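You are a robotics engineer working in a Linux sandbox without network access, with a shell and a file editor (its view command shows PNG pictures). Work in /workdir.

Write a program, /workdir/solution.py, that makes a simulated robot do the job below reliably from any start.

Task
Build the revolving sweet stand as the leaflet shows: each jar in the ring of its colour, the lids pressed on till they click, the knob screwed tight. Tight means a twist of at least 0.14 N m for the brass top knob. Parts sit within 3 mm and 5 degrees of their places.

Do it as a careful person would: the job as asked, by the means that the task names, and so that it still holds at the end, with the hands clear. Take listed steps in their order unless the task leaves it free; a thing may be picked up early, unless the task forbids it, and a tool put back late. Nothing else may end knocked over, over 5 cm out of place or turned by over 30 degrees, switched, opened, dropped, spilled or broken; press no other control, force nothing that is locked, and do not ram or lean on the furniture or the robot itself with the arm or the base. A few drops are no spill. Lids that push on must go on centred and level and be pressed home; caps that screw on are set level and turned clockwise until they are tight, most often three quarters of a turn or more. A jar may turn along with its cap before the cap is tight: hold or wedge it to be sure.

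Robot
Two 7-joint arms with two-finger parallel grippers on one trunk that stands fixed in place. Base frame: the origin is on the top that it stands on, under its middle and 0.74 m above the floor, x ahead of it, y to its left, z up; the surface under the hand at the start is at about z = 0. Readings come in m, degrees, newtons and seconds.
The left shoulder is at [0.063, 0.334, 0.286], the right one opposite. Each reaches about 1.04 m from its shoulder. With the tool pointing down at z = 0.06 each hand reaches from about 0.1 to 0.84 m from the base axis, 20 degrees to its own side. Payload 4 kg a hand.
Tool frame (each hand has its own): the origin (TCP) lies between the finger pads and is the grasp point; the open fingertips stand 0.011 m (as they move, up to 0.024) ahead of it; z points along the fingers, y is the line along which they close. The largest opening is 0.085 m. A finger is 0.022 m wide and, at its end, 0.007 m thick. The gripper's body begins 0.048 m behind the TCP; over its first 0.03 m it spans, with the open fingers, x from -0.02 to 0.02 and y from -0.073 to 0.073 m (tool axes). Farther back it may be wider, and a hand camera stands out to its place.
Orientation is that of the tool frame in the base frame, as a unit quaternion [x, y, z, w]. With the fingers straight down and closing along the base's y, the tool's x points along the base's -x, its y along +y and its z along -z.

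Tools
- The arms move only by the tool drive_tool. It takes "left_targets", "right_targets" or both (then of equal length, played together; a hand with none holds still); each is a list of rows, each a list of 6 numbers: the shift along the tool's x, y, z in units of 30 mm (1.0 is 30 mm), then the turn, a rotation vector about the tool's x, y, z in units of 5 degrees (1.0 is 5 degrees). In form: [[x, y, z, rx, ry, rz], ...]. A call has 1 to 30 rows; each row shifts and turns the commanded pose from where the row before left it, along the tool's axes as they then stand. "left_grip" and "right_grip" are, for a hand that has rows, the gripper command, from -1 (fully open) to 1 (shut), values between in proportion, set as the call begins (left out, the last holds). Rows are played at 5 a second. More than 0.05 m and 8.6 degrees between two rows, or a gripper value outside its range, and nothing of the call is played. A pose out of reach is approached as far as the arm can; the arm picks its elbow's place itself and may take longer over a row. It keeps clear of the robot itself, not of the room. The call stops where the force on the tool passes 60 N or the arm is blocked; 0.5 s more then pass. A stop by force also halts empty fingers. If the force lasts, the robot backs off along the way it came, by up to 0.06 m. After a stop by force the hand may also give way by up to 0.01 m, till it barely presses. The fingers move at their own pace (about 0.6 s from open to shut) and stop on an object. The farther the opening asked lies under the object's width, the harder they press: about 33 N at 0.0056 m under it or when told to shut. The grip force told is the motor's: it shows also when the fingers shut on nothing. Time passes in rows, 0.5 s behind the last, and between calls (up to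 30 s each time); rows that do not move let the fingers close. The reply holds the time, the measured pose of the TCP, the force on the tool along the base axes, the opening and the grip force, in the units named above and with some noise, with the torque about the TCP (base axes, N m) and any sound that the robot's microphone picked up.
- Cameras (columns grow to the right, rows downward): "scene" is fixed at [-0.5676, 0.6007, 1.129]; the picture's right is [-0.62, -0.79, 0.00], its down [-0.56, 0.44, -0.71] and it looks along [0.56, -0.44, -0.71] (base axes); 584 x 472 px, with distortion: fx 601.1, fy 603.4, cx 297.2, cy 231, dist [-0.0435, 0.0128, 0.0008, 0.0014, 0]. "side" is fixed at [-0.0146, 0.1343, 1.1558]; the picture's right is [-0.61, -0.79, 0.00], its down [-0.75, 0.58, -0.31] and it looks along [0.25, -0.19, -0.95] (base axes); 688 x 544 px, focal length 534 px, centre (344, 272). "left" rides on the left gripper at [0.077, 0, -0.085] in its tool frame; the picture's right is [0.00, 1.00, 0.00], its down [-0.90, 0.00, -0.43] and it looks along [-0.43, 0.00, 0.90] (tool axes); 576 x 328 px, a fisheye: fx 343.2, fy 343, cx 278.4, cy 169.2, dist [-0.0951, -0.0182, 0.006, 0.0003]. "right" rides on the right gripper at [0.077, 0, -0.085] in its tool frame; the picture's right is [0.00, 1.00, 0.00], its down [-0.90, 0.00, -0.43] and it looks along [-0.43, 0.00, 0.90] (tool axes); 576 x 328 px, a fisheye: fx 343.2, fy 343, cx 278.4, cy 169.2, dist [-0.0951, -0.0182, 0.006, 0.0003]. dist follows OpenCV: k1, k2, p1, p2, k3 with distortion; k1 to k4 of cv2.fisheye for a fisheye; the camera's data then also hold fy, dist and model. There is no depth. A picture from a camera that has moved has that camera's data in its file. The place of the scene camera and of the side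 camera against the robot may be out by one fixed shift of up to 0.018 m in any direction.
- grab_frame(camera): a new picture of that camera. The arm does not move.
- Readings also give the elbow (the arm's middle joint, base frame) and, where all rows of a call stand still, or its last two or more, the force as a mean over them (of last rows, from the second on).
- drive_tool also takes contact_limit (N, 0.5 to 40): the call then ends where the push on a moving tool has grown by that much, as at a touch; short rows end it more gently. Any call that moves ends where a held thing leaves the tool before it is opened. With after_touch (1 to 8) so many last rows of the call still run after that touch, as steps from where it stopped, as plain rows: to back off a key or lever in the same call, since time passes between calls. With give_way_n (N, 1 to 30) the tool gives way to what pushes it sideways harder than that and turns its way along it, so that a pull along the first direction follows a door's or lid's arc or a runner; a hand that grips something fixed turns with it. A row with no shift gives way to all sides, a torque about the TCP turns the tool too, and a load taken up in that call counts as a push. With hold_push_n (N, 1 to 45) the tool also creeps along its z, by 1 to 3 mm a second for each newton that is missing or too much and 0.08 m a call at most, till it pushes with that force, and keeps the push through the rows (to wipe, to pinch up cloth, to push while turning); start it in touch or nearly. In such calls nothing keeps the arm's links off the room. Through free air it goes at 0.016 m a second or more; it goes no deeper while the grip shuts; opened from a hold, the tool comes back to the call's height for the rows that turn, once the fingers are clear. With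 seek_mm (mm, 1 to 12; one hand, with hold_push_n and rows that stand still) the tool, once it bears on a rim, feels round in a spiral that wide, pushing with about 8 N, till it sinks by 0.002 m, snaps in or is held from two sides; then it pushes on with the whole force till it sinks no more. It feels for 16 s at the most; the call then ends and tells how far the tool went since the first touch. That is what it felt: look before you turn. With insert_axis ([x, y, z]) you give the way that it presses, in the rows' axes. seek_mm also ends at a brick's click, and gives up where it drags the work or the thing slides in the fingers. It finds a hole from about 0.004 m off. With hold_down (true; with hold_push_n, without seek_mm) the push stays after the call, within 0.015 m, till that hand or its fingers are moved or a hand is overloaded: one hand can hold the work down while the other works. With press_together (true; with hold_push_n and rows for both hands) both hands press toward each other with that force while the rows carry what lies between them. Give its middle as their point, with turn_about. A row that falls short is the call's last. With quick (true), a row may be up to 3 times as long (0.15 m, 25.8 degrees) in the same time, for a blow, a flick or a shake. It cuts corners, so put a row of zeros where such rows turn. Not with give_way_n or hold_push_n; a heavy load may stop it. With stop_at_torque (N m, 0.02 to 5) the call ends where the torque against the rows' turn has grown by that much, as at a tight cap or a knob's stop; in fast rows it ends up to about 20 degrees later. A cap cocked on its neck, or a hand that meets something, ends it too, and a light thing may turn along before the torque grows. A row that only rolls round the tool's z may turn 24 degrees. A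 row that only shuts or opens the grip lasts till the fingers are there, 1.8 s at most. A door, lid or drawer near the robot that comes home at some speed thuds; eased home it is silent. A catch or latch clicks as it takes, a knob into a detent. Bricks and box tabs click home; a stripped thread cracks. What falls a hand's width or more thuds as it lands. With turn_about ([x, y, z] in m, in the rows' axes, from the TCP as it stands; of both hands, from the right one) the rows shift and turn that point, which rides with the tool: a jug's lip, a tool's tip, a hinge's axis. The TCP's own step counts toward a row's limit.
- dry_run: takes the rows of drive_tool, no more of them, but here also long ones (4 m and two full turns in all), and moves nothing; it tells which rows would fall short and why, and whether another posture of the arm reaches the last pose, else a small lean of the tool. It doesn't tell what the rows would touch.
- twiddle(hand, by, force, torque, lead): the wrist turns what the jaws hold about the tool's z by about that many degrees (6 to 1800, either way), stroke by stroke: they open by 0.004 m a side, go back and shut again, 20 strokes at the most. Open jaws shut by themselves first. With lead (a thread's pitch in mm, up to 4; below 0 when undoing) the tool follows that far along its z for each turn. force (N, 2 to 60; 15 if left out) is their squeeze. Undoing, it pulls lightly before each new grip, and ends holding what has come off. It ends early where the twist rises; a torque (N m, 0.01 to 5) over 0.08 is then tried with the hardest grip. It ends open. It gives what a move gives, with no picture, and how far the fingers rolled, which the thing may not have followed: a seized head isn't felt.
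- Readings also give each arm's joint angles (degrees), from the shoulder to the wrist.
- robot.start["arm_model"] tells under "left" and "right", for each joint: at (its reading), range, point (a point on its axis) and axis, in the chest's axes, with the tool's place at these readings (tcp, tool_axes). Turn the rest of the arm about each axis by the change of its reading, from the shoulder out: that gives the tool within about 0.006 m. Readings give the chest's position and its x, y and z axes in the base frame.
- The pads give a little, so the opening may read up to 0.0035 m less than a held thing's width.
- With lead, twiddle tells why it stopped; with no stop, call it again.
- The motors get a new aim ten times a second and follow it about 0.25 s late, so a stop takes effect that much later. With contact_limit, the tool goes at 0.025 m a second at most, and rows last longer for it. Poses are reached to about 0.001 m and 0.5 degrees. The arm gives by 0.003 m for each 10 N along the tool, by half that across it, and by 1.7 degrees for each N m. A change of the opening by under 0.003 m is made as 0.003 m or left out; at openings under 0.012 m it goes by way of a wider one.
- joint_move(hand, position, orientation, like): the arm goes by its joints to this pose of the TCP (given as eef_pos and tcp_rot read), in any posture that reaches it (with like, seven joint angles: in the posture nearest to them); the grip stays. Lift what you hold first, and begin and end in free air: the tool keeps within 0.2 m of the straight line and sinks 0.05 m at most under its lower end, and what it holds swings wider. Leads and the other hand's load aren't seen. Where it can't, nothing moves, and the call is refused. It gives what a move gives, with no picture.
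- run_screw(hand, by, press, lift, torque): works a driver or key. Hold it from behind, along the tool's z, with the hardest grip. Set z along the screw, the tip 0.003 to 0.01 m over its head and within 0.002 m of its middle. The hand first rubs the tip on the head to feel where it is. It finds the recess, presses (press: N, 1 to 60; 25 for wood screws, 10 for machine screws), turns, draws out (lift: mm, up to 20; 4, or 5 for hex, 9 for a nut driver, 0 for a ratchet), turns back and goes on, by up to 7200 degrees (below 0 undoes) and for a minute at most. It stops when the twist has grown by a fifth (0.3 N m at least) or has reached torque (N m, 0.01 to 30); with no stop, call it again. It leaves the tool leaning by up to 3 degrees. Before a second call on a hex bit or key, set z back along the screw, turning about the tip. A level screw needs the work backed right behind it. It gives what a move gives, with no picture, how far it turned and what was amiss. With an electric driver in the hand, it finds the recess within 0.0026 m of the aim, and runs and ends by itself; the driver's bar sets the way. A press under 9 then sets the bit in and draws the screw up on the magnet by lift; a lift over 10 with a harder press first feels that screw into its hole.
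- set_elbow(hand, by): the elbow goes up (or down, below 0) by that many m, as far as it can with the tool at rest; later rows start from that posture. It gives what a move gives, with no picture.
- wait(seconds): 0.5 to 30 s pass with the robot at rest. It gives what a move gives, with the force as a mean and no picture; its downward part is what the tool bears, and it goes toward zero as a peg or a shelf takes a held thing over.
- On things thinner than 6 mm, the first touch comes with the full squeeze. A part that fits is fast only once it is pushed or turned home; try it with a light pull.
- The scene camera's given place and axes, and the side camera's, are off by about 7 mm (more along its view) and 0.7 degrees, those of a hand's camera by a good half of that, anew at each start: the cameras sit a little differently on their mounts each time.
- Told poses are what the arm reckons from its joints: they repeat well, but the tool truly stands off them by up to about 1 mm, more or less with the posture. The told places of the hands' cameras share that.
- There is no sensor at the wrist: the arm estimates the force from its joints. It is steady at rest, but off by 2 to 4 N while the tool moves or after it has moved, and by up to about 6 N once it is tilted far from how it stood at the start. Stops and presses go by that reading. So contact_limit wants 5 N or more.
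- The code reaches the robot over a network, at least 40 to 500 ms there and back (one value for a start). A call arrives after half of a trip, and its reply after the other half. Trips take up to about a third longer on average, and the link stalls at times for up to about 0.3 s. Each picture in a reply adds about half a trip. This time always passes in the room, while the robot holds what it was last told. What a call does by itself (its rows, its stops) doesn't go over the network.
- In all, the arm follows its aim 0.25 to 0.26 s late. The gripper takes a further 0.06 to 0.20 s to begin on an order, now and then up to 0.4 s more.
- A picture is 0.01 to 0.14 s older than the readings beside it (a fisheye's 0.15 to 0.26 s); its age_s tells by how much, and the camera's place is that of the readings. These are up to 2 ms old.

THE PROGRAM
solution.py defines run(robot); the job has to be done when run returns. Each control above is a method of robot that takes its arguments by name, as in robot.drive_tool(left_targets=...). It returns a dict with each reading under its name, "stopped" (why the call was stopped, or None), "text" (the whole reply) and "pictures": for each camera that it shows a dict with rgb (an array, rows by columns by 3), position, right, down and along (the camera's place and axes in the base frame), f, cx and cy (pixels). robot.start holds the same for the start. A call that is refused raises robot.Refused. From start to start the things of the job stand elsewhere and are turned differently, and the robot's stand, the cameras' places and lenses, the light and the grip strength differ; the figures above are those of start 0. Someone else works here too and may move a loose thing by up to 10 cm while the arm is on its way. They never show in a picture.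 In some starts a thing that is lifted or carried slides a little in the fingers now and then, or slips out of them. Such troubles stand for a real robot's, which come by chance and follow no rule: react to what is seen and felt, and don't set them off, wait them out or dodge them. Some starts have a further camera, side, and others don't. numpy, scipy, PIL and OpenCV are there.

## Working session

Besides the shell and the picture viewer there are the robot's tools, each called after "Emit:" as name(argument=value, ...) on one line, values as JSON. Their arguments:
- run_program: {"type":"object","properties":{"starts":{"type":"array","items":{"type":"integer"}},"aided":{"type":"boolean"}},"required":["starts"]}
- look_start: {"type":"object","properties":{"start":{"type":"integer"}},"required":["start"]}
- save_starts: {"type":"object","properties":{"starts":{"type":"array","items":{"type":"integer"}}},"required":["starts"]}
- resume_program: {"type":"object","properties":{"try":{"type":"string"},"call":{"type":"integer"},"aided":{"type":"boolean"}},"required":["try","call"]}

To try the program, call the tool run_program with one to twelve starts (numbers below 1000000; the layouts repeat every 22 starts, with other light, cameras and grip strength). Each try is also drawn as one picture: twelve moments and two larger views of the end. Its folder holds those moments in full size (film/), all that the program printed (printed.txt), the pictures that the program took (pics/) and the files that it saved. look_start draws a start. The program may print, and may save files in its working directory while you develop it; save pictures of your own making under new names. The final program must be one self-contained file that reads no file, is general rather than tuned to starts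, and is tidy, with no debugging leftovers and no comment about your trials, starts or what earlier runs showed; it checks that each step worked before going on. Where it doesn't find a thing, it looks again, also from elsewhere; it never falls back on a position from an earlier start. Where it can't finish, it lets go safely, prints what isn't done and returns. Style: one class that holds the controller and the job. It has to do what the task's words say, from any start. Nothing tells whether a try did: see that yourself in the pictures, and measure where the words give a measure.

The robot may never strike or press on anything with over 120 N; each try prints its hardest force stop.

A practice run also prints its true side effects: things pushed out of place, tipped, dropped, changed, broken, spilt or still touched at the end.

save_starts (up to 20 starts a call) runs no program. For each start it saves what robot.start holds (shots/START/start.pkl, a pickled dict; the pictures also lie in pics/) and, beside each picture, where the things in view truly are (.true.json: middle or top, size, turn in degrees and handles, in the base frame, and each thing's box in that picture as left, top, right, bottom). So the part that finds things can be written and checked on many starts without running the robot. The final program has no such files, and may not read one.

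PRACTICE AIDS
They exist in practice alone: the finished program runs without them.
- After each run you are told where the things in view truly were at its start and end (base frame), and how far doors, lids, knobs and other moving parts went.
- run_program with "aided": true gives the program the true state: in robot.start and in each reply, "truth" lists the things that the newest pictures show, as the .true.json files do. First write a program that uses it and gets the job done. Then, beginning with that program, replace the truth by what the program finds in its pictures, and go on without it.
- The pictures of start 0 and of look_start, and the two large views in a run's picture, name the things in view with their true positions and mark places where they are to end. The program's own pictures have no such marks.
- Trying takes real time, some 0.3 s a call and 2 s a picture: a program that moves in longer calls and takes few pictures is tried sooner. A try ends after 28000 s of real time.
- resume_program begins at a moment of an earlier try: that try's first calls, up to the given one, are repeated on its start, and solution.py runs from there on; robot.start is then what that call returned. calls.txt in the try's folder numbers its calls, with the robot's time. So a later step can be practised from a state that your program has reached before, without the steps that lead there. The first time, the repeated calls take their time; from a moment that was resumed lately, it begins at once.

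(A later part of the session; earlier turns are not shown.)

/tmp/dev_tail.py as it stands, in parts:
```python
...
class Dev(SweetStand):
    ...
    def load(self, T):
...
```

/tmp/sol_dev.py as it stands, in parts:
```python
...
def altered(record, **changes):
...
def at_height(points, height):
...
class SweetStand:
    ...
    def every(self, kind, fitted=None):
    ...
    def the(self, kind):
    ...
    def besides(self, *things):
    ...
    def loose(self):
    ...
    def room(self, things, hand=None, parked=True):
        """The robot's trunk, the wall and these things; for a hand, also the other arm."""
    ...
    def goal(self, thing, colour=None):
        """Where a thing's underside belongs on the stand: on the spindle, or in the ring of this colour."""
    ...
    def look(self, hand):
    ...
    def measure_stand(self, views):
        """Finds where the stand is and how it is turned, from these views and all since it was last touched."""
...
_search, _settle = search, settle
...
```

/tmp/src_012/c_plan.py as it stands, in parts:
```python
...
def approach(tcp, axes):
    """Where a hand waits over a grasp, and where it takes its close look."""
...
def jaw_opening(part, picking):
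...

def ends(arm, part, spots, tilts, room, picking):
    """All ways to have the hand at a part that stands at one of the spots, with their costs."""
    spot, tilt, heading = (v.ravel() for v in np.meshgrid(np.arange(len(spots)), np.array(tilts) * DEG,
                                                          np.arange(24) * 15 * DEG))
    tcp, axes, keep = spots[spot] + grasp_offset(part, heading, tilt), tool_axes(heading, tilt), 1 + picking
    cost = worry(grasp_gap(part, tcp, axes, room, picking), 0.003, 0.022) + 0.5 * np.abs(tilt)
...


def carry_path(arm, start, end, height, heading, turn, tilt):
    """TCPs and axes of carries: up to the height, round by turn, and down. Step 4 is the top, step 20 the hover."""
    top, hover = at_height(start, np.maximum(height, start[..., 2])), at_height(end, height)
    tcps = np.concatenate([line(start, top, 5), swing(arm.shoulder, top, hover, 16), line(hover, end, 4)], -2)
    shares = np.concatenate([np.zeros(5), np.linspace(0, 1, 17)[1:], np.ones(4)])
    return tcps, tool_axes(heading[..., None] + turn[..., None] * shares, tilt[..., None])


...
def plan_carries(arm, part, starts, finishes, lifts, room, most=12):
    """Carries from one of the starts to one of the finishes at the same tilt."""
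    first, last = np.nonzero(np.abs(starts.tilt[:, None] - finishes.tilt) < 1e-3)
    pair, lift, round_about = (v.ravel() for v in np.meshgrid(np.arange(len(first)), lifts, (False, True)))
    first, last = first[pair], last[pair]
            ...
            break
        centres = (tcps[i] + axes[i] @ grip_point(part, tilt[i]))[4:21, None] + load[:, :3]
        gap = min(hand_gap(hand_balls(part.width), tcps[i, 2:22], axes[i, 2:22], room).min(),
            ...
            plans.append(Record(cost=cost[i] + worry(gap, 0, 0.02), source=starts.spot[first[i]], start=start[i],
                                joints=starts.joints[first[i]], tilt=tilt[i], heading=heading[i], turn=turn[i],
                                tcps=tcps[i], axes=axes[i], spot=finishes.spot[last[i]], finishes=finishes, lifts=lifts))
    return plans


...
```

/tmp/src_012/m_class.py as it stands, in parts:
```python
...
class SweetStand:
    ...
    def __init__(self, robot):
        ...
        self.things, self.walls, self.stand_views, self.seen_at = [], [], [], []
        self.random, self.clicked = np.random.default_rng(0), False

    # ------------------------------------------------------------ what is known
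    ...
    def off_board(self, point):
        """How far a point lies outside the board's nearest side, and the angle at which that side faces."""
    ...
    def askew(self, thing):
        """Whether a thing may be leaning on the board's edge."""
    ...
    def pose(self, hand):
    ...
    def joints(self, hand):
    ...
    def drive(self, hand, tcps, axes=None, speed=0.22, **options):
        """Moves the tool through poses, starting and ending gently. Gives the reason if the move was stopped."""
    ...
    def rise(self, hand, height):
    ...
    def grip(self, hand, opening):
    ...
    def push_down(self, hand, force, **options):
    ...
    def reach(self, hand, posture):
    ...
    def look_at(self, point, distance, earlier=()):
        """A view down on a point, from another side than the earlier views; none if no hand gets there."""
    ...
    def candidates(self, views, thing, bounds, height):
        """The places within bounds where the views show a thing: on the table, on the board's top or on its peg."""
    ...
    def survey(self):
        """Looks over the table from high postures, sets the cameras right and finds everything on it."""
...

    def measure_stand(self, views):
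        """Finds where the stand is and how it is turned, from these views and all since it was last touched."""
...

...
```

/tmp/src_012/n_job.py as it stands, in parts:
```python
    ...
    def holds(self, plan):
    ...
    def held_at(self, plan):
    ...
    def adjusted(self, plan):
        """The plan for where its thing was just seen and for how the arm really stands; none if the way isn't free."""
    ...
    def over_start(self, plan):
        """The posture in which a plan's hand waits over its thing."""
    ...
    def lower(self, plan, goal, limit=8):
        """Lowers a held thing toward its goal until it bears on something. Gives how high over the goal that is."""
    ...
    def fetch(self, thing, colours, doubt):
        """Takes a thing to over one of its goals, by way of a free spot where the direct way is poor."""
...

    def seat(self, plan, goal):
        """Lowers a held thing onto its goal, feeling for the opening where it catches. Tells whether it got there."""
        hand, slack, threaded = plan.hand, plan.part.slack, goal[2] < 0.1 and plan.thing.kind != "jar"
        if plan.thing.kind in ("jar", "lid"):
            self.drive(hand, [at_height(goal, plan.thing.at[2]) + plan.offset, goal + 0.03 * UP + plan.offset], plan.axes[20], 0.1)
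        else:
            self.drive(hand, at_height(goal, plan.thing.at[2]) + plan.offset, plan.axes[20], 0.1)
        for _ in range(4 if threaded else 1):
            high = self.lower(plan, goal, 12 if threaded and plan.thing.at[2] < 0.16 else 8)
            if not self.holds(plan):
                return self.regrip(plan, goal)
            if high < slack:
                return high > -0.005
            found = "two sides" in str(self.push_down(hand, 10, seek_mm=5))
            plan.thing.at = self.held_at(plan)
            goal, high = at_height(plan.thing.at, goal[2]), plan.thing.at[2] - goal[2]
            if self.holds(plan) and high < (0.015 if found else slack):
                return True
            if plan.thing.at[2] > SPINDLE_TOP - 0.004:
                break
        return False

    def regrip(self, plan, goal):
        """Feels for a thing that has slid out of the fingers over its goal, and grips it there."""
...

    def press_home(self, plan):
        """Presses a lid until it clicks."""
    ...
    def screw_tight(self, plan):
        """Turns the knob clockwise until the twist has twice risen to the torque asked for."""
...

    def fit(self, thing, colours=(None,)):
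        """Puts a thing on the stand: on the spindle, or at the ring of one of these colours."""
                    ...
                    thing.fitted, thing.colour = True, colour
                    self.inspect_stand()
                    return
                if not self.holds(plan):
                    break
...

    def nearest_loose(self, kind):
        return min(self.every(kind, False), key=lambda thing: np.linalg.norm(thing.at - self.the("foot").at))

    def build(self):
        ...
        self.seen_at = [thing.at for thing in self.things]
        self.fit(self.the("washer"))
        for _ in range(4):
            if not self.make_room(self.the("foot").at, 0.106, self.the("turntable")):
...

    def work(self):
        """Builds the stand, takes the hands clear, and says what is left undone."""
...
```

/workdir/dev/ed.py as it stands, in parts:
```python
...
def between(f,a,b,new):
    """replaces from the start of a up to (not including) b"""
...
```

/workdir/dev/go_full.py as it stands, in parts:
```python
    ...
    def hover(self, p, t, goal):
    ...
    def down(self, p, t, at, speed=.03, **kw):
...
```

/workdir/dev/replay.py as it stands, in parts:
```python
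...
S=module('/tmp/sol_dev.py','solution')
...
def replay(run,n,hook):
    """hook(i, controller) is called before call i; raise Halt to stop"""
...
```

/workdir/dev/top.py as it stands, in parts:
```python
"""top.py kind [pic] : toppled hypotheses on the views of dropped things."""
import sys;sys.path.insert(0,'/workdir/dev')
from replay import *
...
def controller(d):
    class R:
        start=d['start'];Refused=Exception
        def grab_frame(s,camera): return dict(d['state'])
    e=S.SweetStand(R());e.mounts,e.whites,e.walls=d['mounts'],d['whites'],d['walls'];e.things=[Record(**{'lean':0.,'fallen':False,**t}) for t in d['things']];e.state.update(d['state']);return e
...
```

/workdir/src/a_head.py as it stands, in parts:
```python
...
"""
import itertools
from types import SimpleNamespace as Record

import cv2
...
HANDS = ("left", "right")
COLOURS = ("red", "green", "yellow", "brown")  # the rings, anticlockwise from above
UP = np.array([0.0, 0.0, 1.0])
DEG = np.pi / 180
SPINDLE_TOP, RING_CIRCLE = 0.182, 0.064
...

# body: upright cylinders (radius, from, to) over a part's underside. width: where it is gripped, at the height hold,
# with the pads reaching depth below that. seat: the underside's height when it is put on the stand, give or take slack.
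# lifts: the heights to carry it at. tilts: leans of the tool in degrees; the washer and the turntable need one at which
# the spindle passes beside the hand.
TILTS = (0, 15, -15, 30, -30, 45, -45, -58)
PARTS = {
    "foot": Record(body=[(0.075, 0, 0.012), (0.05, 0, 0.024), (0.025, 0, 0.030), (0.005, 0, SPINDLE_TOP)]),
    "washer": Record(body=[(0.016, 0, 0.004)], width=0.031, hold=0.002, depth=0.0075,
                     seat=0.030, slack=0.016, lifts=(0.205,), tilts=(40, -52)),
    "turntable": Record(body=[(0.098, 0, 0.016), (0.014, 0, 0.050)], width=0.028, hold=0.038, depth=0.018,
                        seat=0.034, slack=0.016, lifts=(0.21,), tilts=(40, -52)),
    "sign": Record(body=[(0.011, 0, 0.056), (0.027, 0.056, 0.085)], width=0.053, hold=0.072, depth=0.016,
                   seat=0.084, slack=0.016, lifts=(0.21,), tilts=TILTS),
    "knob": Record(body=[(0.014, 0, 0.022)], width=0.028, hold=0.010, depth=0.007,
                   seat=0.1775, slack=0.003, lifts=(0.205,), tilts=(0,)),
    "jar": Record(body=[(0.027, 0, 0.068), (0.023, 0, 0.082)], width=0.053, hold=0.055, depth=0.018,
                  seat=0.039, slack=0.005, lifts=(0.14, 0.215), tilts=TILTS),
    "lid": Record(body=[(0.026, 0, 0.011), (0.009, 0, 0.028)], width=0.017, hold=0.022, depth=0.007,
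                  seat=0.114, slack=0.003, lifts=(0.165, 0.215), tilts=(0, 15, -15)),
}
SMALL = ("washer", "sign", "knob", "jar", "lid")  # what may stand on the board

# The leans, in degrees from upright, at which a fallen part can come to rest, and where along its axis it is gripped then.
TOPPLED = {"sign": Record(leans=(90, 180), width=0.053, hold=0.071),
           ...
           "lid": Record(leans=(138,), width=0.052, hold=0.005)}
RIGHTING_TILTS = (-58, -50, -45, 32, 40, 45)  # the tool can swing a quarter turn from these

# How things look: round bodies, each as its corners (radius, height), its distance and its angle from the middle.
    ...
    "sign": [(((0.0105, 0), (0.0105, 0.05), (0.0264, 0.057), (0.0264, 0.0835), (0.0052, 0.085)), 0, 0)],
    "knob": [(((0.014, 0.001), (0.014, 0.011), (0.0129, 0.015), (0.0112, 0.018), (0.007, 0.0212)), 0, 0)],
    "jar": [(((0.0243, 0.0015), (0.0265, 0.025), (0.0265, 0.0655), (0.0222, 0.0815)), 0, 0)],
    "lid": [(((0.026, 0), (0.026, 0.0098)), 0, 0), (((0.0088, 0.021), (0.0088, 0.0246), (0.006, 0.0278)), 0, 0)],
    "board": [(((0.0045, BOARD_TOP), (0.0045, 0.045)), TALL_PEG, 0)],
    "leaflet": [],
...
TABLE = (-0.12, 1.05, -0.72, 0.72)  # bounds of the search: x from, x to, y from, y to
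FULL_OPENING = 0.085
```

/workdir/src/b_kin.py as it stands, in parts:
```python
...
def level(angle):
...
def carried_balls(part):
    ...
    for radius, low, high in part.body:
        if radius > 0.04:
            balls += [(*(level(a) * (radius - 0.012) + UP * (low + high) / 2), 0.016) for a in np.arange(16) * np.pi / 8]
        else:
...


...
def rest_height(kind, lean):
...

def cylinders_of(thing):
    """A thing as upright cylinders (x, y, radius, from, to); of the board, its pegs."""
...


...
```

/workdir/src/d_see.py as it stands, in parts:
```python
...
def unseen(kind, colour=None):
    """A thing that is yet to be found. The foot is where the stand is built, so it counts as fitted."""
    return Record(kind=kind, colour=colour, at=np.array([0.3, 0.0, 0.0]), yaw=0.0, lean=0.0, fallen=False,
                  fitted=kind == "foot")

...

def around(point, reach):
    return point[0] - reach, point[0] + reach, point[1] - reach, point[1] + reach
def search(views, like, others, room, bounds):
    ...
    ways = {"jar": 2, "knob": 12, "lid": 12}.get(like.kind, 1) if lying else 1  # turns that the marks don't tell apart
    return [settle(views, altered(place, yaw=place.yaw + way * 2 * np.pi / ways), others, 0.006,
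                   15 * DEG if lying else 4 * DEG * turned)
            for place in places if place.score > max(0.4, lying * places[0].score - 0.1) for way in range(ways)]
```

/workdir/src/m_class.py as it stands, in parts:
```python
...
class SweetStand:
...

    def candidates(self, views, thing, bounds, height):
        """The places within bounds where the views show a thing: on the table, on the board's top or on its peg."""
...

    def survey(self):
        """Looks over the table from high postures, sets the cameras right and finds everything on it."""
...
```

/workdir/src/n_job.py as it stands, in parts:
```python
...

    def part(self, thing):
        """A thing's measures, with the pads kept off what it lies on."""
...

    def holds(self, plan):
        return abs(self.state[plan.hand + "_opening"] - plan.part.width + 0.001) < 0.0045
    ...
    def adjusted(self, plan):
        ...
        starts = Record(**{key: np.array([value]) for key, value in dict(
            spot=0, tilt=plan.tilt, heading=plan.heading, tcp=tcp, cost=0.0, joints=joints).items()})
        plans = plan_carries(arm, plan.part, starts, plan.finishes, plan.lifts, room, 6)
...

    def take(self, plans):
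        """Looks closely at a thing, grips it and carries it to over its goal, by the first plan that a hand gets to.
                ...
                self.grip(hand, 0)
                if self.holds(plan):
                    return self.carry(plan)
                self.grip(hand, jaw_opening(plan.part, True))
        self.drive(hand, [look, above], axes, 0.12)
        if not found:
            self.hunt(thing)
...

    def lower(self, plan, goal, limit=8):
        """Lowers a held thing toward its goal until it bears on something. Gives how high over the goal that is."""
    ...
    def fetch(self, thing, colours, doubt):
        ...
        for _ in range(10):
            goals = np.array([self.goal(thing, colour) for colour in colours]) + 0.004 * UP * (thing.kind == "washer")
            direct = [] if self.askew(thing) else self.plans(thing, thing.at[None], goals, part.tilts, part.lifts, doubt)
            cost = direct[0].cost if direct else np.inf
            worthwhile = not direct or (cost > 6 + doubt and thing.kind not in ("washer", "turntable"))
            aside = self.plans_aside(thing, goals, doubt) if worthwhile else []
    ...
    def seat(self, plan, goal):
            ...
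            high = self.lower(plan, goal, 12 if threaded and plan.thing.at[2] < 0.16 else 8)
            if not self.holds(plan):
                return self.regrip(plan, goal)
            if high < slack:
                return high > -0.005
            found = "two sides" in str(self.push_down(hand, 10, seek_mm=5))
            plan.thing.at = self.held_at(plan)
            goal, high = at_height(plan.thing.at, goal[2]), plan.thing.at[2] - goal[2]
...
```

View /workdir/v/b.png

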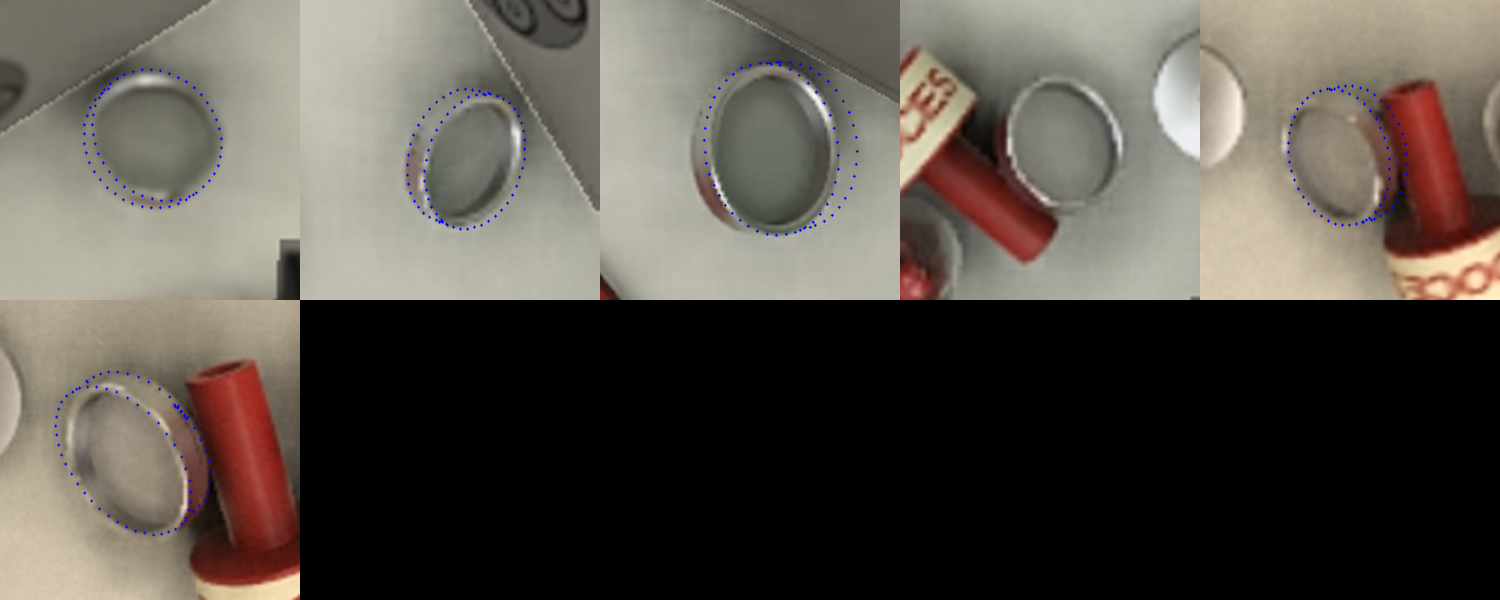

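```bash
cd /workdir; python3 - <<'E'
import sys;sys.path.insert(0,'/workdir/dev');from ed import *
sub('a_head.py','''    "knob": [(((0.014, 0.001), (0.014, 0.011), (0.0129, 0.015), (0.0112, 0.018), (0.007, 0.0212)), 0, 0)],
''','''    "knob": [(((0.014, 0.001), (0.014, 0.011), (0.0129, 0.015), (0.0112, 0.018), (0.007, 0.0212)), 0, 0),
             (((0.004, 0),), 0, 0)],
''')
sub('a_head.py','''(0.006, 0.0278)), 0, 0)],
''','''(0.006, 0.0278)), 0, 0),
            (((0.0228, 0),), 0, 0)],
''')
sub('d_see.py','''lean=0.0, fallen=False,
                  fitted''','''lean=0.0, fitted''')
E
dev/mk.sh; export OMP_NUM_THREADS=1; python3 dev/top.py lid; cp v/a.png v/b.png; python3 dev/top.py knob; cat > dev/present.py <<'E'
"""How well the parts fit their places on the stand in the inspection views of a run, when they are there and when not."""
import sys;sys.path.insert(0,'/workdir/dev')
from replay import *
import pickle,copy
run=sys.argv[1];out=[]
for n in sys.argv[2:]:
    def hook(i,d,L):
        if L[i][0]=='grab_frame' and d.the('washer') and len(d.things)==15 and (L[i][2]['tag']=='look_at' and d.depth==2 and not d.stand_views or L[i][2]['tag']=='fit'):
            out.append(dict(n=n,i=i,tag=L[i][2]['tag'],hand=L[i][1]['camera'],state=L[i][2],mounts=d.mounts,whites=d.whites,walls=d.walls,things=[dict(vars(t)) for t in copy.deepcopy(d.things)],start=L[0][2]))
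    replay(run,n,hook)
pickle.dump(out,open(f'/tmp/present_{sys.argv[2]}.pkl','wb'));print(len(out))
E
(python3 dev/present.py 012 3 5 8 12 & python3 dev/present.py 012 0 14 18 21; wait) 2>&1 | tail
```

```text
 1:83  1v d0.41 true 138 | 0: s0.53 f0.32/0.09 e7 | 138: s0.66 f0.56/0.55 e1 y147 => 138 1.3s
 1:86  2v d0.41 true 138 | 0: s0.49 f0.26/0.28 e2 | 138: s0.66 f0.57/0.49 e1 y143 => 138 2.4s
 1:88  1v d0.23 true 138 | 0: s0.41 f0.66/0.31 e132 | 138: s0.59 f0.60/0.55 e14 y-70 => 138 1.3s
13:107 1v d0.41 true 138 | 0: s0.40 f0.23 e9 | 138: s0.61 f0.29/0.20 e148 y-39 => 138 1.4s
13:110 2v d0.41 true 138 | 0: s0.51 f0.11/0.05 e234 | 138: s0.60 f0.48/0.45 e1 y-155 => 138 3.1s
13:112 1v d0.23 true 138 | 0: s0.41 f0.03 e135 | 138: s0.58 f0.48/0.44 e1 y-166 => 138 1.4s
 4:54  1v d0.41 true 116 | 0: s0.92 f0.74 e3 | 113: s0.92 f0.61/0.50 e1 y-112 | 145: s0.92 f0.50/0.49 e4 y156 | 180: s0.92 f0.41 e2 => 0 0.4s
 4:56  2v d0.41 true 116 | 0: s0.93 f0.57 e3 | 113: s0.93 f0.64/0.56 e1 y-115 | 145: s0.93 f0.47/0.47 e5 y87 | 180: s0.93 f0.41 e3 => 113 0.7s
 4:60  1v d0.23 true 116 | 0: s0.92 f0.55 e3 | 113: s0.92 f0.51/0.47 e0 y-111 | 145: s0.92 f0.37/0.37 e5 y-1 | 180: s0.92 f0.43 e4 => 0 0.7s
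 9:71  1v d0.41 true 111 | 0: s0.92 f0.99 e3 | 113: s0.92 f1.03/0.70 e2 y-119 | 145: s0.92 f0.74/0.69 e6 y118 | 180: s0.92 f0.59 e5 => 113 0.4s
 9:74  2v d0.41 true 111 | 0: s0.94 f0.81 e3 | 113: s0.94 f0.86/0.57 e2 y-119 | 145: s0.94 f0.64/0.61 e6 y122 | 180: s0.94 f0.51 e5 => 113 0.7s
 9:76  1v d0.23 true 111 | 0: s0.92 f0.79 e2 | 113: s0.92 f0.99/0.54 e0 y-121 | 145: s0.92 f0.59/0.57 e3 y-6 | 180: s0.92 f0.51 e3 => 113 0.7s
10:58  1v d0.41 true 145 | 0: s0.91 f0.94 e4 | 113: s0.91 f0.63/0.60 e3 y119 | 145: s0.91 f1.01/0.94 e1 y32 | 180: s0.91 f0.67 e6 => 145 0.4s
10:61  2v d0.41 true 145 | 0: s0.95 f0.89/0.23 e4 | 113: s0.95 f0.60/0.56 e4 y148 | 145: s0.95 f0.95/0.89 e1 y33 | 180: s0.95 f0.53/0.20 e5 => 145 0.7s
10:64  1v d0.23 true 145 | 0: s0.90 f0.75/0.35 e4 | 113: s0.90 f0.59/0.53 e4 y146 | 145: s0.90 f0.90/0.90 e0 y52 | 180: s0.90 f0.46/0.25 e6 => 145 0.7s
13:73  1v d0.41 true 180 | 0: s0.90 f1.06/0.47 e2 | 113: s0.90 f0.62/0.61 e3 y120 | 145: s0.90 f0.72/0.71 e6 y119 | 180: s0.90 f1.09/0.37 e0 => 180 0.3s
13:76  2v d0.41 true 180 | 0: s0.93 f0.68 e3 | 113: s0.93 f0.58/0.57 e2 y-157 | 145: s0.93 f0.63/0.62 e3 y88 | 180: s0.93 f0.95 e1 => 180 0.7s
13:78  1v d0.23 true 180 | 0: s0.89 f0.82 e3 | 113: s0.89 f0.50/0.49 e3 y-173 | 145: s0.89 f0.62/0.55 e6 y-123 | 180: s0.89 f0.86 e0 => 180 0.7s
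Not done: red jar, lid, lid, lid, lid
The stand is built.
The stand is built.
The stand is built.
91
The stand is built.
The stand is built.
The stand is built.
The stand is built.
106
```

```bash
cd /workdir; cat > dev/present2.py <<'E'
import sys;sys.path.insert(0,'/workdir/dev')
from top import *
import collections
D=pickle.load(open('/tmp/present_3.pkl','rb'))+pickle.load(open('/tmp/present_0.pkl','rb'));R=collections.defaultdict(list);F=collections.defaultdict(list)
for d in D:
    if d['tag']!='look_at': continue
    e=controller(d);v=e.look(d['hand'])
    if not any(t.fitted for t in e.things if t.kind=='washer'): continue
    e.measure_stand([v]);T=e.the('turntable');top=[k for k in('washer','turntable','sign','knob') if e.the(k).fitted][-1]
    for t in e.things:
        if t.kind not in('washer','sign','knob','jar','lid'): continue
        if t.kind in('washer','sign','knob'):
            if not(t.kind==top or (top,t.kind) in(('turntable','sign'),('sign','knob'))): continue
            ghosts=[altered(t,at=at_height(e.the('foot').at,{'washer':.03,'sign':.084,'knob':.17}[t.kind]))]
        elif top!='knob': continue
        elif t.kind=='jar':
            if e.every('lid',True): continue
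            ghosts=[altered(t,at=e.goal(t,t.colour))]
        elif e.every('jar',False): continue
        else: ghosts=[t] if t.fitted else [altered(t,at=e.goal(t,c)) for c in COLOURS if c not in [l.colour for l in e.every('lid',True)]][:1]
        for g in ghosts:
            s=settle([v],g,cores(e.besides(t)),.002)
            if s.share>.3: R[t.kind,t.fitted].append(s.fit)
            else: R[t.kind,'hidden'].append(s.share)
    if top=='washer':
        g=altered(e.the('washer'),at=e.the('washer').at);
    for t in e.loose():
        if t.kind in TOPPLED and np.linalg.norm(v.eye-t.at)<.5 and settle([v],t,cores(e.besides(t)),.002).share>.8:
            o=e.besides(t);m=[max(map(merit,S._search([v],altered(t,lean=l*DEG),o,e.room(o),around(t.at,.04))),default=0) for l in(0,*TOPPLED[t.kind].leans)]
            if len(F[t.kind])<40: F[t.kind].append(m[0]-max(m[1:]))
np.set_printoptions(precision=2)
for k,r in sorted(R.items(),key=str): print(k,len(r),np.percentile(r,[0,5,25,50,75,95,100]))
for k,r in F.items(): print('upright minus toppled',k,len(r),np.percentile(r,[0,5,25,50,100]))
E
export OMP_NUM_THREADS=1; time python3 dev/present2.py
```

```text
('jar', 'hidden') 4 [0.14 0.15 0.18 0.22 0.25 0.25 0.25]
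('jar', False) 76 [-0.03  0.01  0.1   0.16  0.24  0.47  0.58]
('jar', True) 76 [0.47 0.55 0.66 0.74 0.8  0.9  0.93]
('knob', False) 8 [0.03 0.03 0.04 0.05 0.2  0.24 0.25]
('knob', True) 67 [0.46 0.53 0.62 0.65 0.68 0.75 0.8 ]
('lid', 'hidden') 14 [0.09 0.09 0.1  0.18 0.26 0.3  0.3 ]
('lid', False) 62 [0.08 0.08 0.1  0.12 0.19 0.3  0.41]
('lid', True) 64 [0.38 0.41 0.59 0.69 0.75 0.82 0.87]
('sign', False) 8 [0.08 0.09 0.11 0.15 0.17 0.2  0.21]
('sign', True) 8 [0.64 0.67 0.72 0.74 0.77 0.79 0.8 ]
('washer', True) 9 [0.69 0.69 0.8  1.04 1.08 1.11 1.11]
upright minus toppled sign 1 [0.87 0.87 0.87 0.87 0.87]
upright minus toppled jar 40 [0.03 0.05 0.11 0.2  0.6 ]
upright minus toppled lid 40 [-0.48 -0.18  0.    0.16  0.37]
upright minus toppled knob 2 [0.14 0.14 0.14 0.14 0.14]
real	1m1.823s
user	0m59.610s
sys	0m1.698s
```

```bash
cd /workdir; python3 - <<'E'
import sys;sys.path.insert(0,'/workdir/dev');from ed import *
between('a_head.py','# body: upright','TILTS = (0','''# body: upright cylinders (radius, from, to) over a part's underside. width: where it is gripped, at the height hold,
# with the pads reaching depth below that. seat: the underside's height where the hand puts it on the stand, give or
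# take slack; from there the washer drops and the knob is screwed down by sink. lifts: the heights to carry it at.
# tilts: leans of the tool in degrees; the washer and the turntable need one at which the spindle passes the hand.
''')
sub('a_head.py','seat=0.030, slack=0.016, lifts=(0.205,)','seat=0.046, slack=0.006, sink=0.016, lifts=(0.205,)')
sub('a_head.py','seat=0.1775, slack=0.003, lifts','seat=0.1775, slack=0.003, sink=0.0075, lifts')
for s in ('seat=0.034, slack=0.016,','seat=0.084, slack=0.016,','seat=0.039, slack=0.005,','seat=0.114, slack=0.003,'): sub('a_head.py',s,s+' sink=0,')
between('a_head.py','# The leans, in degrees','RIGHTING_TILTS','''# How a fallen part can come to rest: at these leans, in degrees from upright. It is then gripped across width, at hold
# along its axis. A picture has to fit such a lean better than the upright part by doubt.
TOPPLED = {"sign": Record(leans=(90, 180), width=0.053, hold=0.071, doubt=0.0),
           "knob": Record(leans=(113, 145, 180), width=0.028, hold=0.009, doubt=-0.06),
           "jar": Record(leans=(90,), width=0.053, hold=0.035, doubt=0.03),
           "lid": Record(leans=(138,), width=0.052, hold=0.005, doubt=0.25)}
''')
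sub('a_head.py','''RIGHTING_TILTS = (-58, -50, -45, 32, 40, 45)  # the tool can swing a quarter turn from these
''','''RIGHTING_TILTS = (-58, -50, -45, 32, 40, 45)  # from these the tool can swing through a quarter turn
''')
sub('a_head.py','FULL_OPENING = 0.085\n','FULL_OPENING = 0.085\nALL_ROUND = np.arange(24) * 15 * DEG\n')
sub('b_kin.py','        if radius > 0.04:\n','        if radius > 0.09:\n')
sub('b_kin.py','''def cylinders_of(thing):''','''def part_of(thing):
    """A thing's measures as it lies, with the pads kept off what it lies on."""
    part = PARTS[thing.kind]
    if thing.lean:
        hold = rest_height(thing.kind, thing.lean)
        return altered(part, width=TOPPLED[thing.kind].width, hold=hold, depth=min(hold - 0.003, 0.015),
                       body=[(radius_of(thing) / 1.1, hold, hold)])
    return altered(part, depth=0.0012) if thing.kind == "washer" and thing.at[2] != PEG_SEAT else part


def cylinders_of(thing):''')
# planner
sub('c_plan.py','''def ends(arm, part, spots, tilts, room, picking):
    """All ways to have the hand at a part that stands at one of the spots, with their costs."""
    spot, tilt, heading = (v.ravel() for v in np.meshgrid(np.arange(len(spots)), np.array(tilts) * DEG,
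                                                          np.arange(24) * 15 * DEG))
''','''def ends(arm, part, spots, tilts, headings, room, picking):
    """All ways to have the hand at a part that stands at one of the spots, with their costs."""
    spot, tilt, heading = (v.ravel() for v in np.meshgrid(np.arange(len(spots)), tilts, headings))
''')
sub('c_plan.py','''def carry_path(arm, start, end, height, heading, turn, tilt):
    """TCPs and axes of carries: up to the height, round by turn, and down. Step 4 is the top, step 20 the hover."""
''','''def carry_path(arm, start, end, height, heading, turn, tilt, pitch):
    """TCPs and axes of carries: up to the height, over while turning and pitching, and down. See TOP and HOVER."""
''')
sub('c_plan.py','turn[..., None] * shares, tilt[..., None])','turn[..., None] * shares, tilt[..., None] + pitch[..., None] * shares)')
sub('c_plan.py','''    """Carries from one of the starts to one of the finishes at the same tilt."""
    first, last = np.nonzero(np.abs(starts.tilt[:, None] - finishes.tilt) < 1e-3)
''','''    """Carries from one of the starts to one of the finishes, whose tilt differs from the start's by its pitch."""
    first, last = np.nonzero(np.abs((starts.tilt + starts.pitch)[:, None] - finishes.tilt) < 1e-3)
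''')
sub('c_plan.py','carry_path(arm, start, end, height, heading, turn, tilt)\n    strain','carry_path(arm, start, end, height, heading, turn, tilt, starts.pitch[first])\n    strain')
sub('c_plan.py','''joints=starts.joints[first[i]], tilt=tilt[i], heading=heading[i], turn=turn[i],
                                tcps=tcps[i], axes=axes[i], spot=finishes.spot[last[i]], finishes=finishes, lifts=lifts))''',
'''joints=starts.joints[first[i]], tilt=tilt[i], pitch=starts.pitch[first[i]],
                                heading=heading[i], turn=turn[i], tcps=tcps[i], axes=axes[i],
                                spot=finishes.spot[last[i]], finishes=finishes, lifts=lifts))''')
sub('c_plan.py','[4:21, None]','[TOP:HOVER + 1, None]')
sub('a_head.py','FULL_OPENING = 0.085\n','FULL_OPENING = 0.085\nTOP, HOVER = 4, 20  # the steps of a carry at which the lift ends and the lowering begins\n')
sub('d_see.py','''others, 0.006,
                   15 * DEG if lying else 4 * DEG * turned)''','''others,
                   *((0.008, 15 * DEG) if lying else (0.006, 4 * DEG * turned)))''')
sub('d_see.py','''def around(point''','''def likelihood(found):
    return merit(found) - (TOPPLED[found.kind].doubt if found.lean else 0)


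def around(point''')
# class
between('m_class.py','    def candidates(','    def survey(','''    def candidates(self, views, thing, bounds, height, lean=0.0):
        """The places within bounds where the views show a thing: on the table, on the board's top or on its peg."""
        others, board = self.besides(thing), self.the("board")
        if height and board:
            limits = around(board.at, 0.125)
            bounds = [pick(pair) for pick, pair in zip((max, min, max, min), zip(bounds, limits))]
        if bounds[0] >= bounds[1] or bounds[2] >= bounds[3]:
            return []
        room = self.room(self.besides(thing, board) if height == PEG_SEAT else others)
        found = search(views, altered(thing, at=height * UP, lean=lean), others, room, bounds)
        if height == PEG_SEAT and board:
            pegs = board.at + np.outer([-SHORT_PEG, SHORT_PEG], level(board.yaw))
            return [place for place in found if np.linalg.norm((pegs - place.at)[:, :2], axis=1).min() < 0.02]
        return [place for place in found
                if height != BOARD_TOP or self.off_board(place.at)[0] < 0.004 + radius_of(place) * (not lean)]

    def locate(self, views, thing, bounds, least=0.9, fallen=False):
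        """Puts a thing where the views best show it within bounds. Tells whether they show it well enough."""
        board, known = self.the("board"), any(thing is other for other in self.things)
        heights = (0.0, BOARD_TOP) if board and thing.kind in SMALL else (0.0,)
        leans = (0, *TOPPLED[thing.kind].leans) if fallen and thing.kind in TOPPLED else (0,)
        found = self.candidates(views, thing, bounds, PEG_SEAT) if thing.kind == "washer" else []
        if max(map(merit, found), default=0) < least and (thing.kind != "washer" or self.the("knob")):  # they look alike
            found += [place for height, lean in itertools.product(heights, leans)
                      for place in self.candidates(views, thing, bounds, height, lean * DEG)]
        best = max(found, key=likelihood, default=None)
        if not best or merit(best) < least:
            thing.at = best.at if best and not known else thing.at
            return False
        if thing is board and np.cos(best.yaw - thing.yaw) < 0:
            best.yaw += np.pi
        thing.at, thing.yaw, thing.lean = best.at, best.yaw, best.lean
        if self.askew(thing):
            thing.at[2] -= 0.002
        if thing.at[2] == PEG_SEAT and board and (thing.at - board.at) @ level(board.yaw) > 0:
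            board.yaw += np.pi
        if not known:
            self.things.append(thing)
        return True

    def hunt(self, thing, fallen=False):
        """Looks for a thing: round its last or likeliest place from two sides, then over the whole table.

        One that may have fallen is then looked at closely from two sides, to see how it lies.
        """
        lookouts = np.array(list(itertools.product(np.arange(0.04, 1, 0.21), np.arange(-0.56, 0.6, 0.28), [0.01])))
        lookouts = lookouts[gaps(lookouts, 0, self.room(self.every("leaflet"))) > 0.01]
        lookouts = lookouts[np.argsort(np.linalg.norm(lookouts - thing.at, axis=1))]
        views = []
        for point in [at_height(thing.at, 0.01)] * 2 + list(lookouts):
            views = views[-3:] + self.look_at(point, 0.4, views)
            if not (views and self.locate(views, thing, around(point, 0.22), fallen=fallen)):
                continue
            if not fallen:
                return
            self.notice_moves(views[-1], thing)
            close = self.look_at(at_height(thing.at, 0.02), 0.27)
            close += self.look_at(at_height(thing.at, 0.02), 0.27, close)
            if self.locate(close if len(close) > 1 else close + views, thing, around(thing.at, 0.08), fallen=True):
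                return
        raise RuntimeError(f"cannot find the {name_of(thing)}")

    def notice_moves(self, view, target):
        """Follows the things in a view that no longer are where they were."""
        for thing in self.every("board") + self.loose():
            if thing is not target and np.linalg.norm(view.eye - thing.at) < 0.45:
                seen = settle([view], thing, cores(self.besides(thing)), 0.006)
                if seen.share > 0.4 and seen.fit < 0.25:
                    self.locate([view], thing, around(thing.at, 0.12), least=1.25, fallen=thing.kind in ("jar", "sign"))

''')
between('n_job.py','    def part(self, thing):','    def holds(','''    def plans(self, thing, sources, goals, tilts, lifts, doubt=0.0, most=12, righting=0.0):
        """Carries by either hand from one of the sources to one of the goals. The more doubt, the more chance decides.

        A toppled thing is gripped across its axis, and swung toward upright by righting.
        """
        part, lying, plans = part_of(thing), 0 < thing.lean < np.pi, []
        landed = altered(part, hold=rest_height(thing.kind, thing.lean - righting)) if thing.lean else part
        headings = thing.yaw + np.array([0, np.pi]) if lying else ALL_ROUND
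        for hand, arm in self.arms.items():
            room = self.room(self.besides(thing), hand)
            starts = ends(arm, part, sources, np.array(tilts) * DEG, headings, room, True)
            starts.pitch = -righting * np.sign(starts.tilt)
            starts.cost += doubt * self.random.uniform(size=len(starts.cost))
            starts.cost[lying * starts.pitch * np.cos(starts.heading - thing.yaw) < 0] = np.inf
            if self.askew(thing) and len(sources) == 1:
                starts.cost += 4 * np.abs(np.sin(starts.heading - self.off_board(thing.at)[1]))
            if len(starts.cost):
                finishes = ends(arm, landed, goals, np.unique(starts.tilt + starts.pitch), ALL_ROUND, room, False)
                plans += [altered(plan, hand=hand, part=part, thing=thing, goals=goals)
                          for plan in plan_carries(arm, part, starts, finishes, lifts, room, most)]
        return sorted(plans, key=lambda plan: plan.cost)

    def free_spots(self, thing, radius):
        """Places to set a thing down, well spread. They lie among the other things, and so on the table."""
        known = [other.at for other in self.things] + [arm.shoulder for arm in self.arms.values()] + self.seen_at
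        spots = np.array(list(itertools.product(np.arange(0.1, 0.8, 0.02), np.arange(-0.6, 0.6, 0.02), [0.0])))
        spots = spots[Delaunay(np.array(known)[:, :2]).find_simplex(spots[:, :2]) >= 0]
        gap = np.minimum(gaps(spots + 0.005 * UP, radius, self.room(self.besides(thing)), far=0.2),
                         np.linalg.norm(spots - self.the("foot").at, axis=1) - 0.12 - radius)
        cramped = sum(np.maximum(0.33 - np.linalg.norm((spots - arm.shoulder)[:, :2], axis=1), 0)
                      for arm in self.arms.values())
        worth = np.minimum(gap, 0.05) - 0.3 * cramped - 0.03 * np.abs(spots[:, :2] - (0.35, 0)).sum(1)
        worth[gap < 0.015], chosen = -np.inf, []
        while len(chosen) < 10 and np.isfinite(worth.max(initial=-np.inf)):
            chosen.append(spots[worth.argmax()])
            worth[np.linalg.norm(spots - chosen[-1], axis=1) < 0.09] = -np.inf
        return np.array(chosen).reshape(-1, 3)

    def plans_upright(self, thing, doubt):
        """Carries that swing a toppled thing a quarter turn toward upright, or else take it to where there is room."""
        for righting, tilts in ((np.pi / 2, RIGHTING_TILTS), (0.0, TILTS)):
            spots = self.free_spots(thing, radius_of(altered(thing, lean=thing.lean - righting)))[:6]
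            if len(spots) and (plans := self.plans(thing, thing.at[None], spots, tilts, ASIDE_LIFTS, doubt, 24, righting)):
                return plans
        return []

    def plans_aside(self, thing, goals, doubt):
        """Carries to a free spot; with goals, to one from which there is a carry on to them, whose cost is added."""
        if thing.lean:
            return self.plans_upright(thing, doubt)
        part, spots = PARTS[thing.kind], self.free_spots(thing, radius_of(thing))
        onward = np.zeros(len(spots))
        if len(goals) and len(spots):
            onward += np.inf
            for plan in self.plans(thing, spots, goals, part.tilts[:3], part.lifts, most=40):
                onward[plan.source] = min(onward[plan.source], plan.cost)
        best = np.argsort(onward)[:min(np.isfinite(onward).sum(), 5)]
        if not len(best):
            return []
        plans = self.plans(thing, thing.at[None], spots[best], sorted({*TILTS, *part.tilts}), ASIDE_LIFTS, doubt, 24)
        for plan in plans:
            plan.cost += onward[best[plan.spot]]
        return sorted(plans, key=lambda plan: plan.cost)

''')
sub('a_head.py','SMALL = (','ASIDE_LIFTS = (0.11, 0.215)\nSMALL = (')
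sub('n_job.py','spot=0, tilt=plan.tilt, heading','spot=0, tilt=plan.tilt, pitch=plan.pitch, heading')
between('n_job.py','    def take(','    def lower(','''    def confirm(self, view, thing):
        """Finds a thing in the close look that comes before a grip. A toppled one has to lie as it was seen to."""
        if not thing.lean:
            return self.locate([view], thing, around(thing.at, 0.12))
        seen = settle([view], thing, cores(self.things), 0.005, 8 * DEG)
        thing.at = seen.at
        return seen.fit > 0.25

    def take(self, plans):
        """Looks closely at a thing, grips it and carries it to over its goal, by the first plan that a hand gets to.

        Gives the plan as it was done, or none.
        """
        if not (plan := next((plan for plan in plans[:6] if self.reach(plan.hand, self.over_start(plan))), None)):
            return None
        hand, thing, axes = plan.hand, plan.thing, plan.axes[0]
        above, look = approach(plan.start, axes)
        self.grip(hand, jaw_opening(plan.part, True))
        self.drive(hand, [above, look], axes, 0.15)
        view = self.look(hand)
        self.notice_moves(view, thing)
        found = self.confirm(view, thing)
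        if found and part_of(thing) == plan.part and (plan := self.adjusted(plan)):
            self.drive(hand, plan.start + 0.6 * (approach(plan.start, axes)[1] - plan.start), axes, 0.1)
            self.drive(hand, plan.start, axes, 0.03, contact_limit=12)
            if np.linalg.norm(self.pose(hand)[0] - plan.start) < 0.004:
                self.grip(hand, 0)
                if self.holds(plan):
                    return self.carry(plan)
                self.grip(hand, jaw_opening(plan.part, True))
            found = False
        self.drive(hand, [look, above], axes, 0.12)
        if not found:
            self.hunt(thing, fallen=True)
        return None

    def carry(self, plan):
        hand, thing = plan.hand, plan.thing
        plan.origin, plan.offset = thing.at, plan.tcps[-1] - plan.goals[plan.spot]
        stopped = (self.drive(hand, plan.tcps[:TOP + 1], plan.axes[:TOP + 1], 0.12)
                   or self.drive(hand, plan.tcps[TOP + 1:HOVER + 1], plan.axes[TOP + 1:HOVER + 1]))
        thing.at = self.held_at(plan)
        if not stopped and self.holds(plan) and np.linalg.norm(self.pose(hand)[0] - plan.tcps[HOVER]) < 0.01:
            thing.yaw += plan.turn
            return plan
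        self.put_back(plan)
        return None

    def put_back(self, plan):
        """Sets a held thing down where it came from. If it has left the fingers, finds it again."""
        hand, thing = plan.hand, plan.thing
        if self.holds(plan):
            step = np.linalg.norm(plan.tcps[:HOVER + 1] - self.pose(hand)[0], axis=1).argmin()
            if not self.drive(hand, plan.tcps[step::-1], plan.axes[step::-1], 0.15):
                self.drive(hand, plan.start - 0.002 * UP, plan.axes[0], 0.03, contact_limit=8)
        lost = not self.holds(plan)
        self.release(plan, at_height(self.held_at(plan), 0.0) if lost else plan.origin)
        if lost or thing.lean:
            self.hunt(thing, fallen=True)

    def release(self, plan, at):
        self.grip(plan.hand, jaw_opening(plan.part, False))
        self.rise(plan.hand, max(plan.tcps[HOVER, 2], 0.24))
        plan.thing.at = at

''')
sub('n_job.py','''            if self.holds(plan):
                self.release(plan, spot)
            else:
                self.put_back(plan)
''','''            if not self.holds(plan):
                return self.put_back(plan)
            self.release(plan, spot)
            if plan.thing.lean:
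                self.hunt(plan.thing, fallen=True)
''')
sub('n_job.py','''for colour in colours]) + 0.004 * UP * (thing.kind == "washer")
            direct = [] if self.askew(thing) else self.plans(thing, thing.at[None], goals, part.tilts, part.lifts, doubt)
''','''for colour in colours])
            upright = not (thing.lean or self.askew(thing))
            direct = self.plans(thing, thing.at[None], goals, part.tilts, part.lifts, doubt) if upright else []
''')
sub('n_job.py','[20]','[HOVER]',0);sub('n_job.py','[20, 2]','[HOVER, 2]',0)
sub('n_job.py','                return high > -0.005\n','                return threaded or high > -0.005\n')
E
grep -n "self.part\|\b20\b" src/n_job.py src/m_class.py | head
```

```text
(no output)
```

```bash
cd /workdir; python3 - <<'E'
import sys;sys.path.insert(0,'/workdir/dev');from ed import *
between('m_class.py','    def measure_stand(',None,'''    def measure_stand(self, views, held=None):
        """Finds where the stand is and how it is turned, from new views and the last since it was touched.

        Tells whether the new views show it.
        """
        if not views:
            return False
        views, covers = blank(views, cylinders_of(held) if held else [], 0.008), cores(self.besides(held))
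        foot, parts = self.the("foot"), [thing for thing in self.things if thing.fitted]
        base = next(iter(self.every("turntable", True)), foot)
        riders, turn = [part for part in parts if part.colour], 16 * DEG * (base is not foot)
        together = self.stand_views[-2:] + views
        seen = settle(together, base, covers, 0.004, turn, riders)
        fresh = settle(views, seen, covers, 0.003)
        if fresh.share < 0.15 or fresh.fit < 0.25:
            others = self.besides(held, *parts)
            found = [place for place in search(views, base, others, self.room(others), around(base.at, 0.12))
                     if merit(place) > 1.05 and place.share > 0.35]
            if not found:
                return False
            seen, together = max(found, key=merit), views
        self.stand_views = together
        if seen.share < 0.35 or seen.fit < 0.3:
            return False
        base.yaw, foot.at = seen.yaw, at_height(seen.at, 0.0)
        for part in parts:
            part.at = self.goal(part, part.colour) - PARTS[part.kind].sink * UP
        return True

    def inspect_stand(self, part=None):
        """Takes a fresh look at the stand, from further sides if need be. Tells whether it shows, with this part on."""
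        self.stand_views, tried = [], []
        for _ in range(4):
            views = self.look_at(at_height(self.the("foot").at, 0.06), 0.33, tried)
            tried += views
            if self.measure_stand(views):
                seen = part and settle(self.stand_views, part, cores(self.besides(part)), 0.002)
                if not part or (seen.share > 0.3 and seen.fit > 0.3):
                    return True
        return False
''')
sub('a_head.py','''(0.005, 0, SPINDLE_TOP)]),''','''(0.005, 0, SPINDLE_TOP)],
                   seat=0.0, sink=0),''')
sub('m_class.py','''        self.random, self.clicked = np.random.default_rng(0), False
''','''        self.random, self.clicked, self.carrying = np.random.default_rng(0), False, None
''')
sub('n_job.py','''        hand, thing = plan.hand, plan.thing
        plan.origin,''','''        hand, thing, self.carrying = plan.hand, plan.thing, plan
        plan.origin,''')
sub('n_job.py','''        plan.thing.at = at
''','''        plan.thing.at, self.carrying = at, None
''')
between('n_job.py','    def seat(','    def regrip(','''    def seat(self, plan, goal):
        """Lowers a held thing onto its goal, feeling for the opening where it catches. Tells whether it got there."""
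        hand, thing, slack = plan.hand, plan.thing, plan.part.slack
        threaded, way = thing.kind in ("washer", "turntable", "sign"), [at_height(goal, thing.at[2])]
        if thing.kind in ("jar", "lid"):
            way.append(goal + 0.03 * UP)
        self.drive(hand, way + plan.offset, plan.axes[HOVER], 0.1)
        for _ in range(4 if threaded else 1):
            high = self.lower(plan, goal, 12 if threaded and thing.at[2] < 0.16 else 8)
            if not self.holds(plan):
                return thing.kind in ("knob", "lid") and self.regrip(plan, goal)
            if high < slack:
                return threaded or high > -0.005
            found = "two sides" in str(self.push_down(hand, 10, seek_mm=5))
            thing.at = self.held_at(plan)
            goal, high = at_height(thing.at, goal[2]), thing.at[2] - goal[2]
            if self.holds(plan) and high < (0.015 if found else slack):
                return True
            if thing.at[2] > SPINDLE_TOP - 0.004:
                break
        return False

''')
between('n_job.py','    def fit(','    def nearest_loose(','''    def put_on(self, plan, colour):
        """Seats a held thing, and presses a lid home or screws the knob tight. Tells whether that was felt to work."""
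        thing, self.clicked = plan.thing, False
        for _ in range(2):
            if not self.measure_stand([self.look(plan.hand)], thing):
                self.measure_stand([self.look(HANDS[plan.hand == "left"])], thing)
            goal = self.goal(thing, colour)
            if np.linalg.norm((goal - thing.at)[:2]) > 0.025:
                break
            done, self.stand_views = self.seat(plan, goal), []
            if thing.kind == "lid":
                done = abs(thing.at[2] - goal[2]) < 0.012 and self.press_home(plan)
            elif thing.kind == "knob" and done and not self.screw_tight(plan):
                self.release(plan, goal)
                raise RuntimeError("the knob does not get tight")
            if done or not self.holds(plan):
                return done
            self.rise(plan.hand, plan.tcps[HOVER, 2])
            thing.at = self.held_at(plan)
        return False

    def fit(self, thing, colours=(None,)):
        """Puts a thing on the stand: on the spindle, or at the ring of one of these colours."""
        for attempt in range(4):
            plan = self.fetch(thing, colours, attempt)
            colour = colours[plan.spot]
            done = self.put_on(plan, colour)
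            if done or not self.holds(plan):
                self.release(plan, self.goal(thing, colour) - plan.part.sink * UP)
                thing.fitted, thing.colour = True, colour
                if thing.kind in ("knob", "lid"):  # the twist and the click tell more than a picture
                    self.inspect_stand()
                else:
                    done = self.inspect_stand(thing)
                if done:
                    return
                thing.fitted, thing.at = False, at_height(thing.at, 0.0)
                self.hunt(thing, fallen=True)
            else:
                self.put_back(plan)
            self.inspect_stand()
        raise RuntimeError(f"the {name_of(thing)} does not go on")

''')
sub('n_job.py','''        self.fit(self.the("washer"))
''','''        self.inspect_stand()
        self.fit(self.the("washer"))
''')
between('n_job.py','    def work(',None,'''    def let_go(self):
        if self.carrying:
            self.rise(self.carrying.hand, self.carrying.tcps[HOVER, 2])
            self.put_back(self.carrying)

    def work(self):
        """Builds the stand, takes the hands clear, and says what is left undone."""
        for step in (self.build, self.let_go, *(partial(self.park, hand) for hand in HANDS)):
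            try:
                step()
            except (RuntimeError, self.robot.Refused) as trouble:
                print("Stopped:", trouble)
        undone = [name_of(thing) for thing in self.loose()] if self.seen_at else ["all parts"]
        print("Not done: " + ", ".join(undone) if undone else "The stand is built.")
''')
sub('a_head.py','import itertools\n','import itertools\nfrom functools import partial\n')
E
dev/mk.sh; sed -n 86,94p runs/013_start4/trace.txt | cut -c1-260; export OMP_NUM_THREADS=1; python3 dev/calls.py 013 4 133 144
```

```text
  60    140  look_at [0.395 0.229 0.01 ] 0.2200 [2] -> [1]  (0.2s)
  60    140  PIC knob 0.22
  60    140  plans <lid [ 0.175 -0.358  0.   ] err [ 0.6 -0.2  0. ]> [[ 0.175 -0.358  0.   ]] [[ 0.38 -0.2   0.  ] [ 0.44  0.3   0.  ] [ 0.42  0.    0.  ] [0] [0.13] -> [12]<left t0 h210 r15 c1.2 to [ 0.38 -0.2   0.  ] <lid [ 0.175 -0.358  0.   ] err [ 0.6 -0.
  60    140  take [12]<left t0 h210 r15 c1.2 to [ 0.38 -0.2   0.  ] <lid [ 0.175 -0.358  0.   ] err [ 0.6 -0.2  0. ]> op 0.0851>
  62    146    transit right [  0. -10.   0.  65.   0. 100.   0.] -> True  (0.1s)
  62    146    transit left [  84.   73.  -55.   -8. -123. -112.   73.] -> False  (1.4s)
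  62    146    transit left [  84.   73.  -55.   -8. -123. -112.  163.] -> False  (1.5s)
  62    146    transit left [  84.   73.  -55.   -8. -123. -112.   73.] -> False  (1.7s)
  65    167    transit left [  84.   73.  -55.   -8. -123. -112.   73.] -> True  (0.9s)
133 grab_ l 0 [0.4448, -0.0655, 0.3012] F [-0.5, 0.6, 1.0] op 0.0851  
134 joint l 0 [0.4197, -0.0232, 0.1281] F [-0.6, 0.0, 2.6] op 0.0851  
135 grab_ l 0 [0.4197, -0.0232, 0.1281] F [-0.6, 0.0, 2.6] op 0.0851  
136 joint l 0 [0.395, -0.0876, 0.2163] F [-0.5, 0.2, -0.5] op 0.0851  
137 joint l 0 [0.548, -0.1828, 0.4142] F [0.7, 0.6, 1.8] op 0.0851  
138 joint l 0 [0.4149, -0.0694, 0.2295] F [-0.5, -2.0, 2.0] op 0.0851  
139 drive l 1 left_gr=-0.7647058823529409 [0.4149, -0.0696, 0.2294] F [-0.4, -2.0, 2.0] op 0.0752  
140 drive l 5 [0.4139, -0.068, 0.1155] F [-1.0, -1.6, 1.8] op 0.0752  
141 grab_ l 0 [0.4139, -0.068, 0.1155] F [-1.0, -1.6, 1.8] op 0.0752  
142 drive l 6 [0.4143, -0.0686, 0.231] F [0.6, -0.4, -2.5] op 0.0752  
143 joint l 0 [0.4481, -0.16, 0.6599] F [-0.3, -1.1, 1.0] op 0.0752  
144 joint l 0 [0.3751, 0.3293, 0.6005] F [1.7, -1.7, 0.9] op 0.0752  
```

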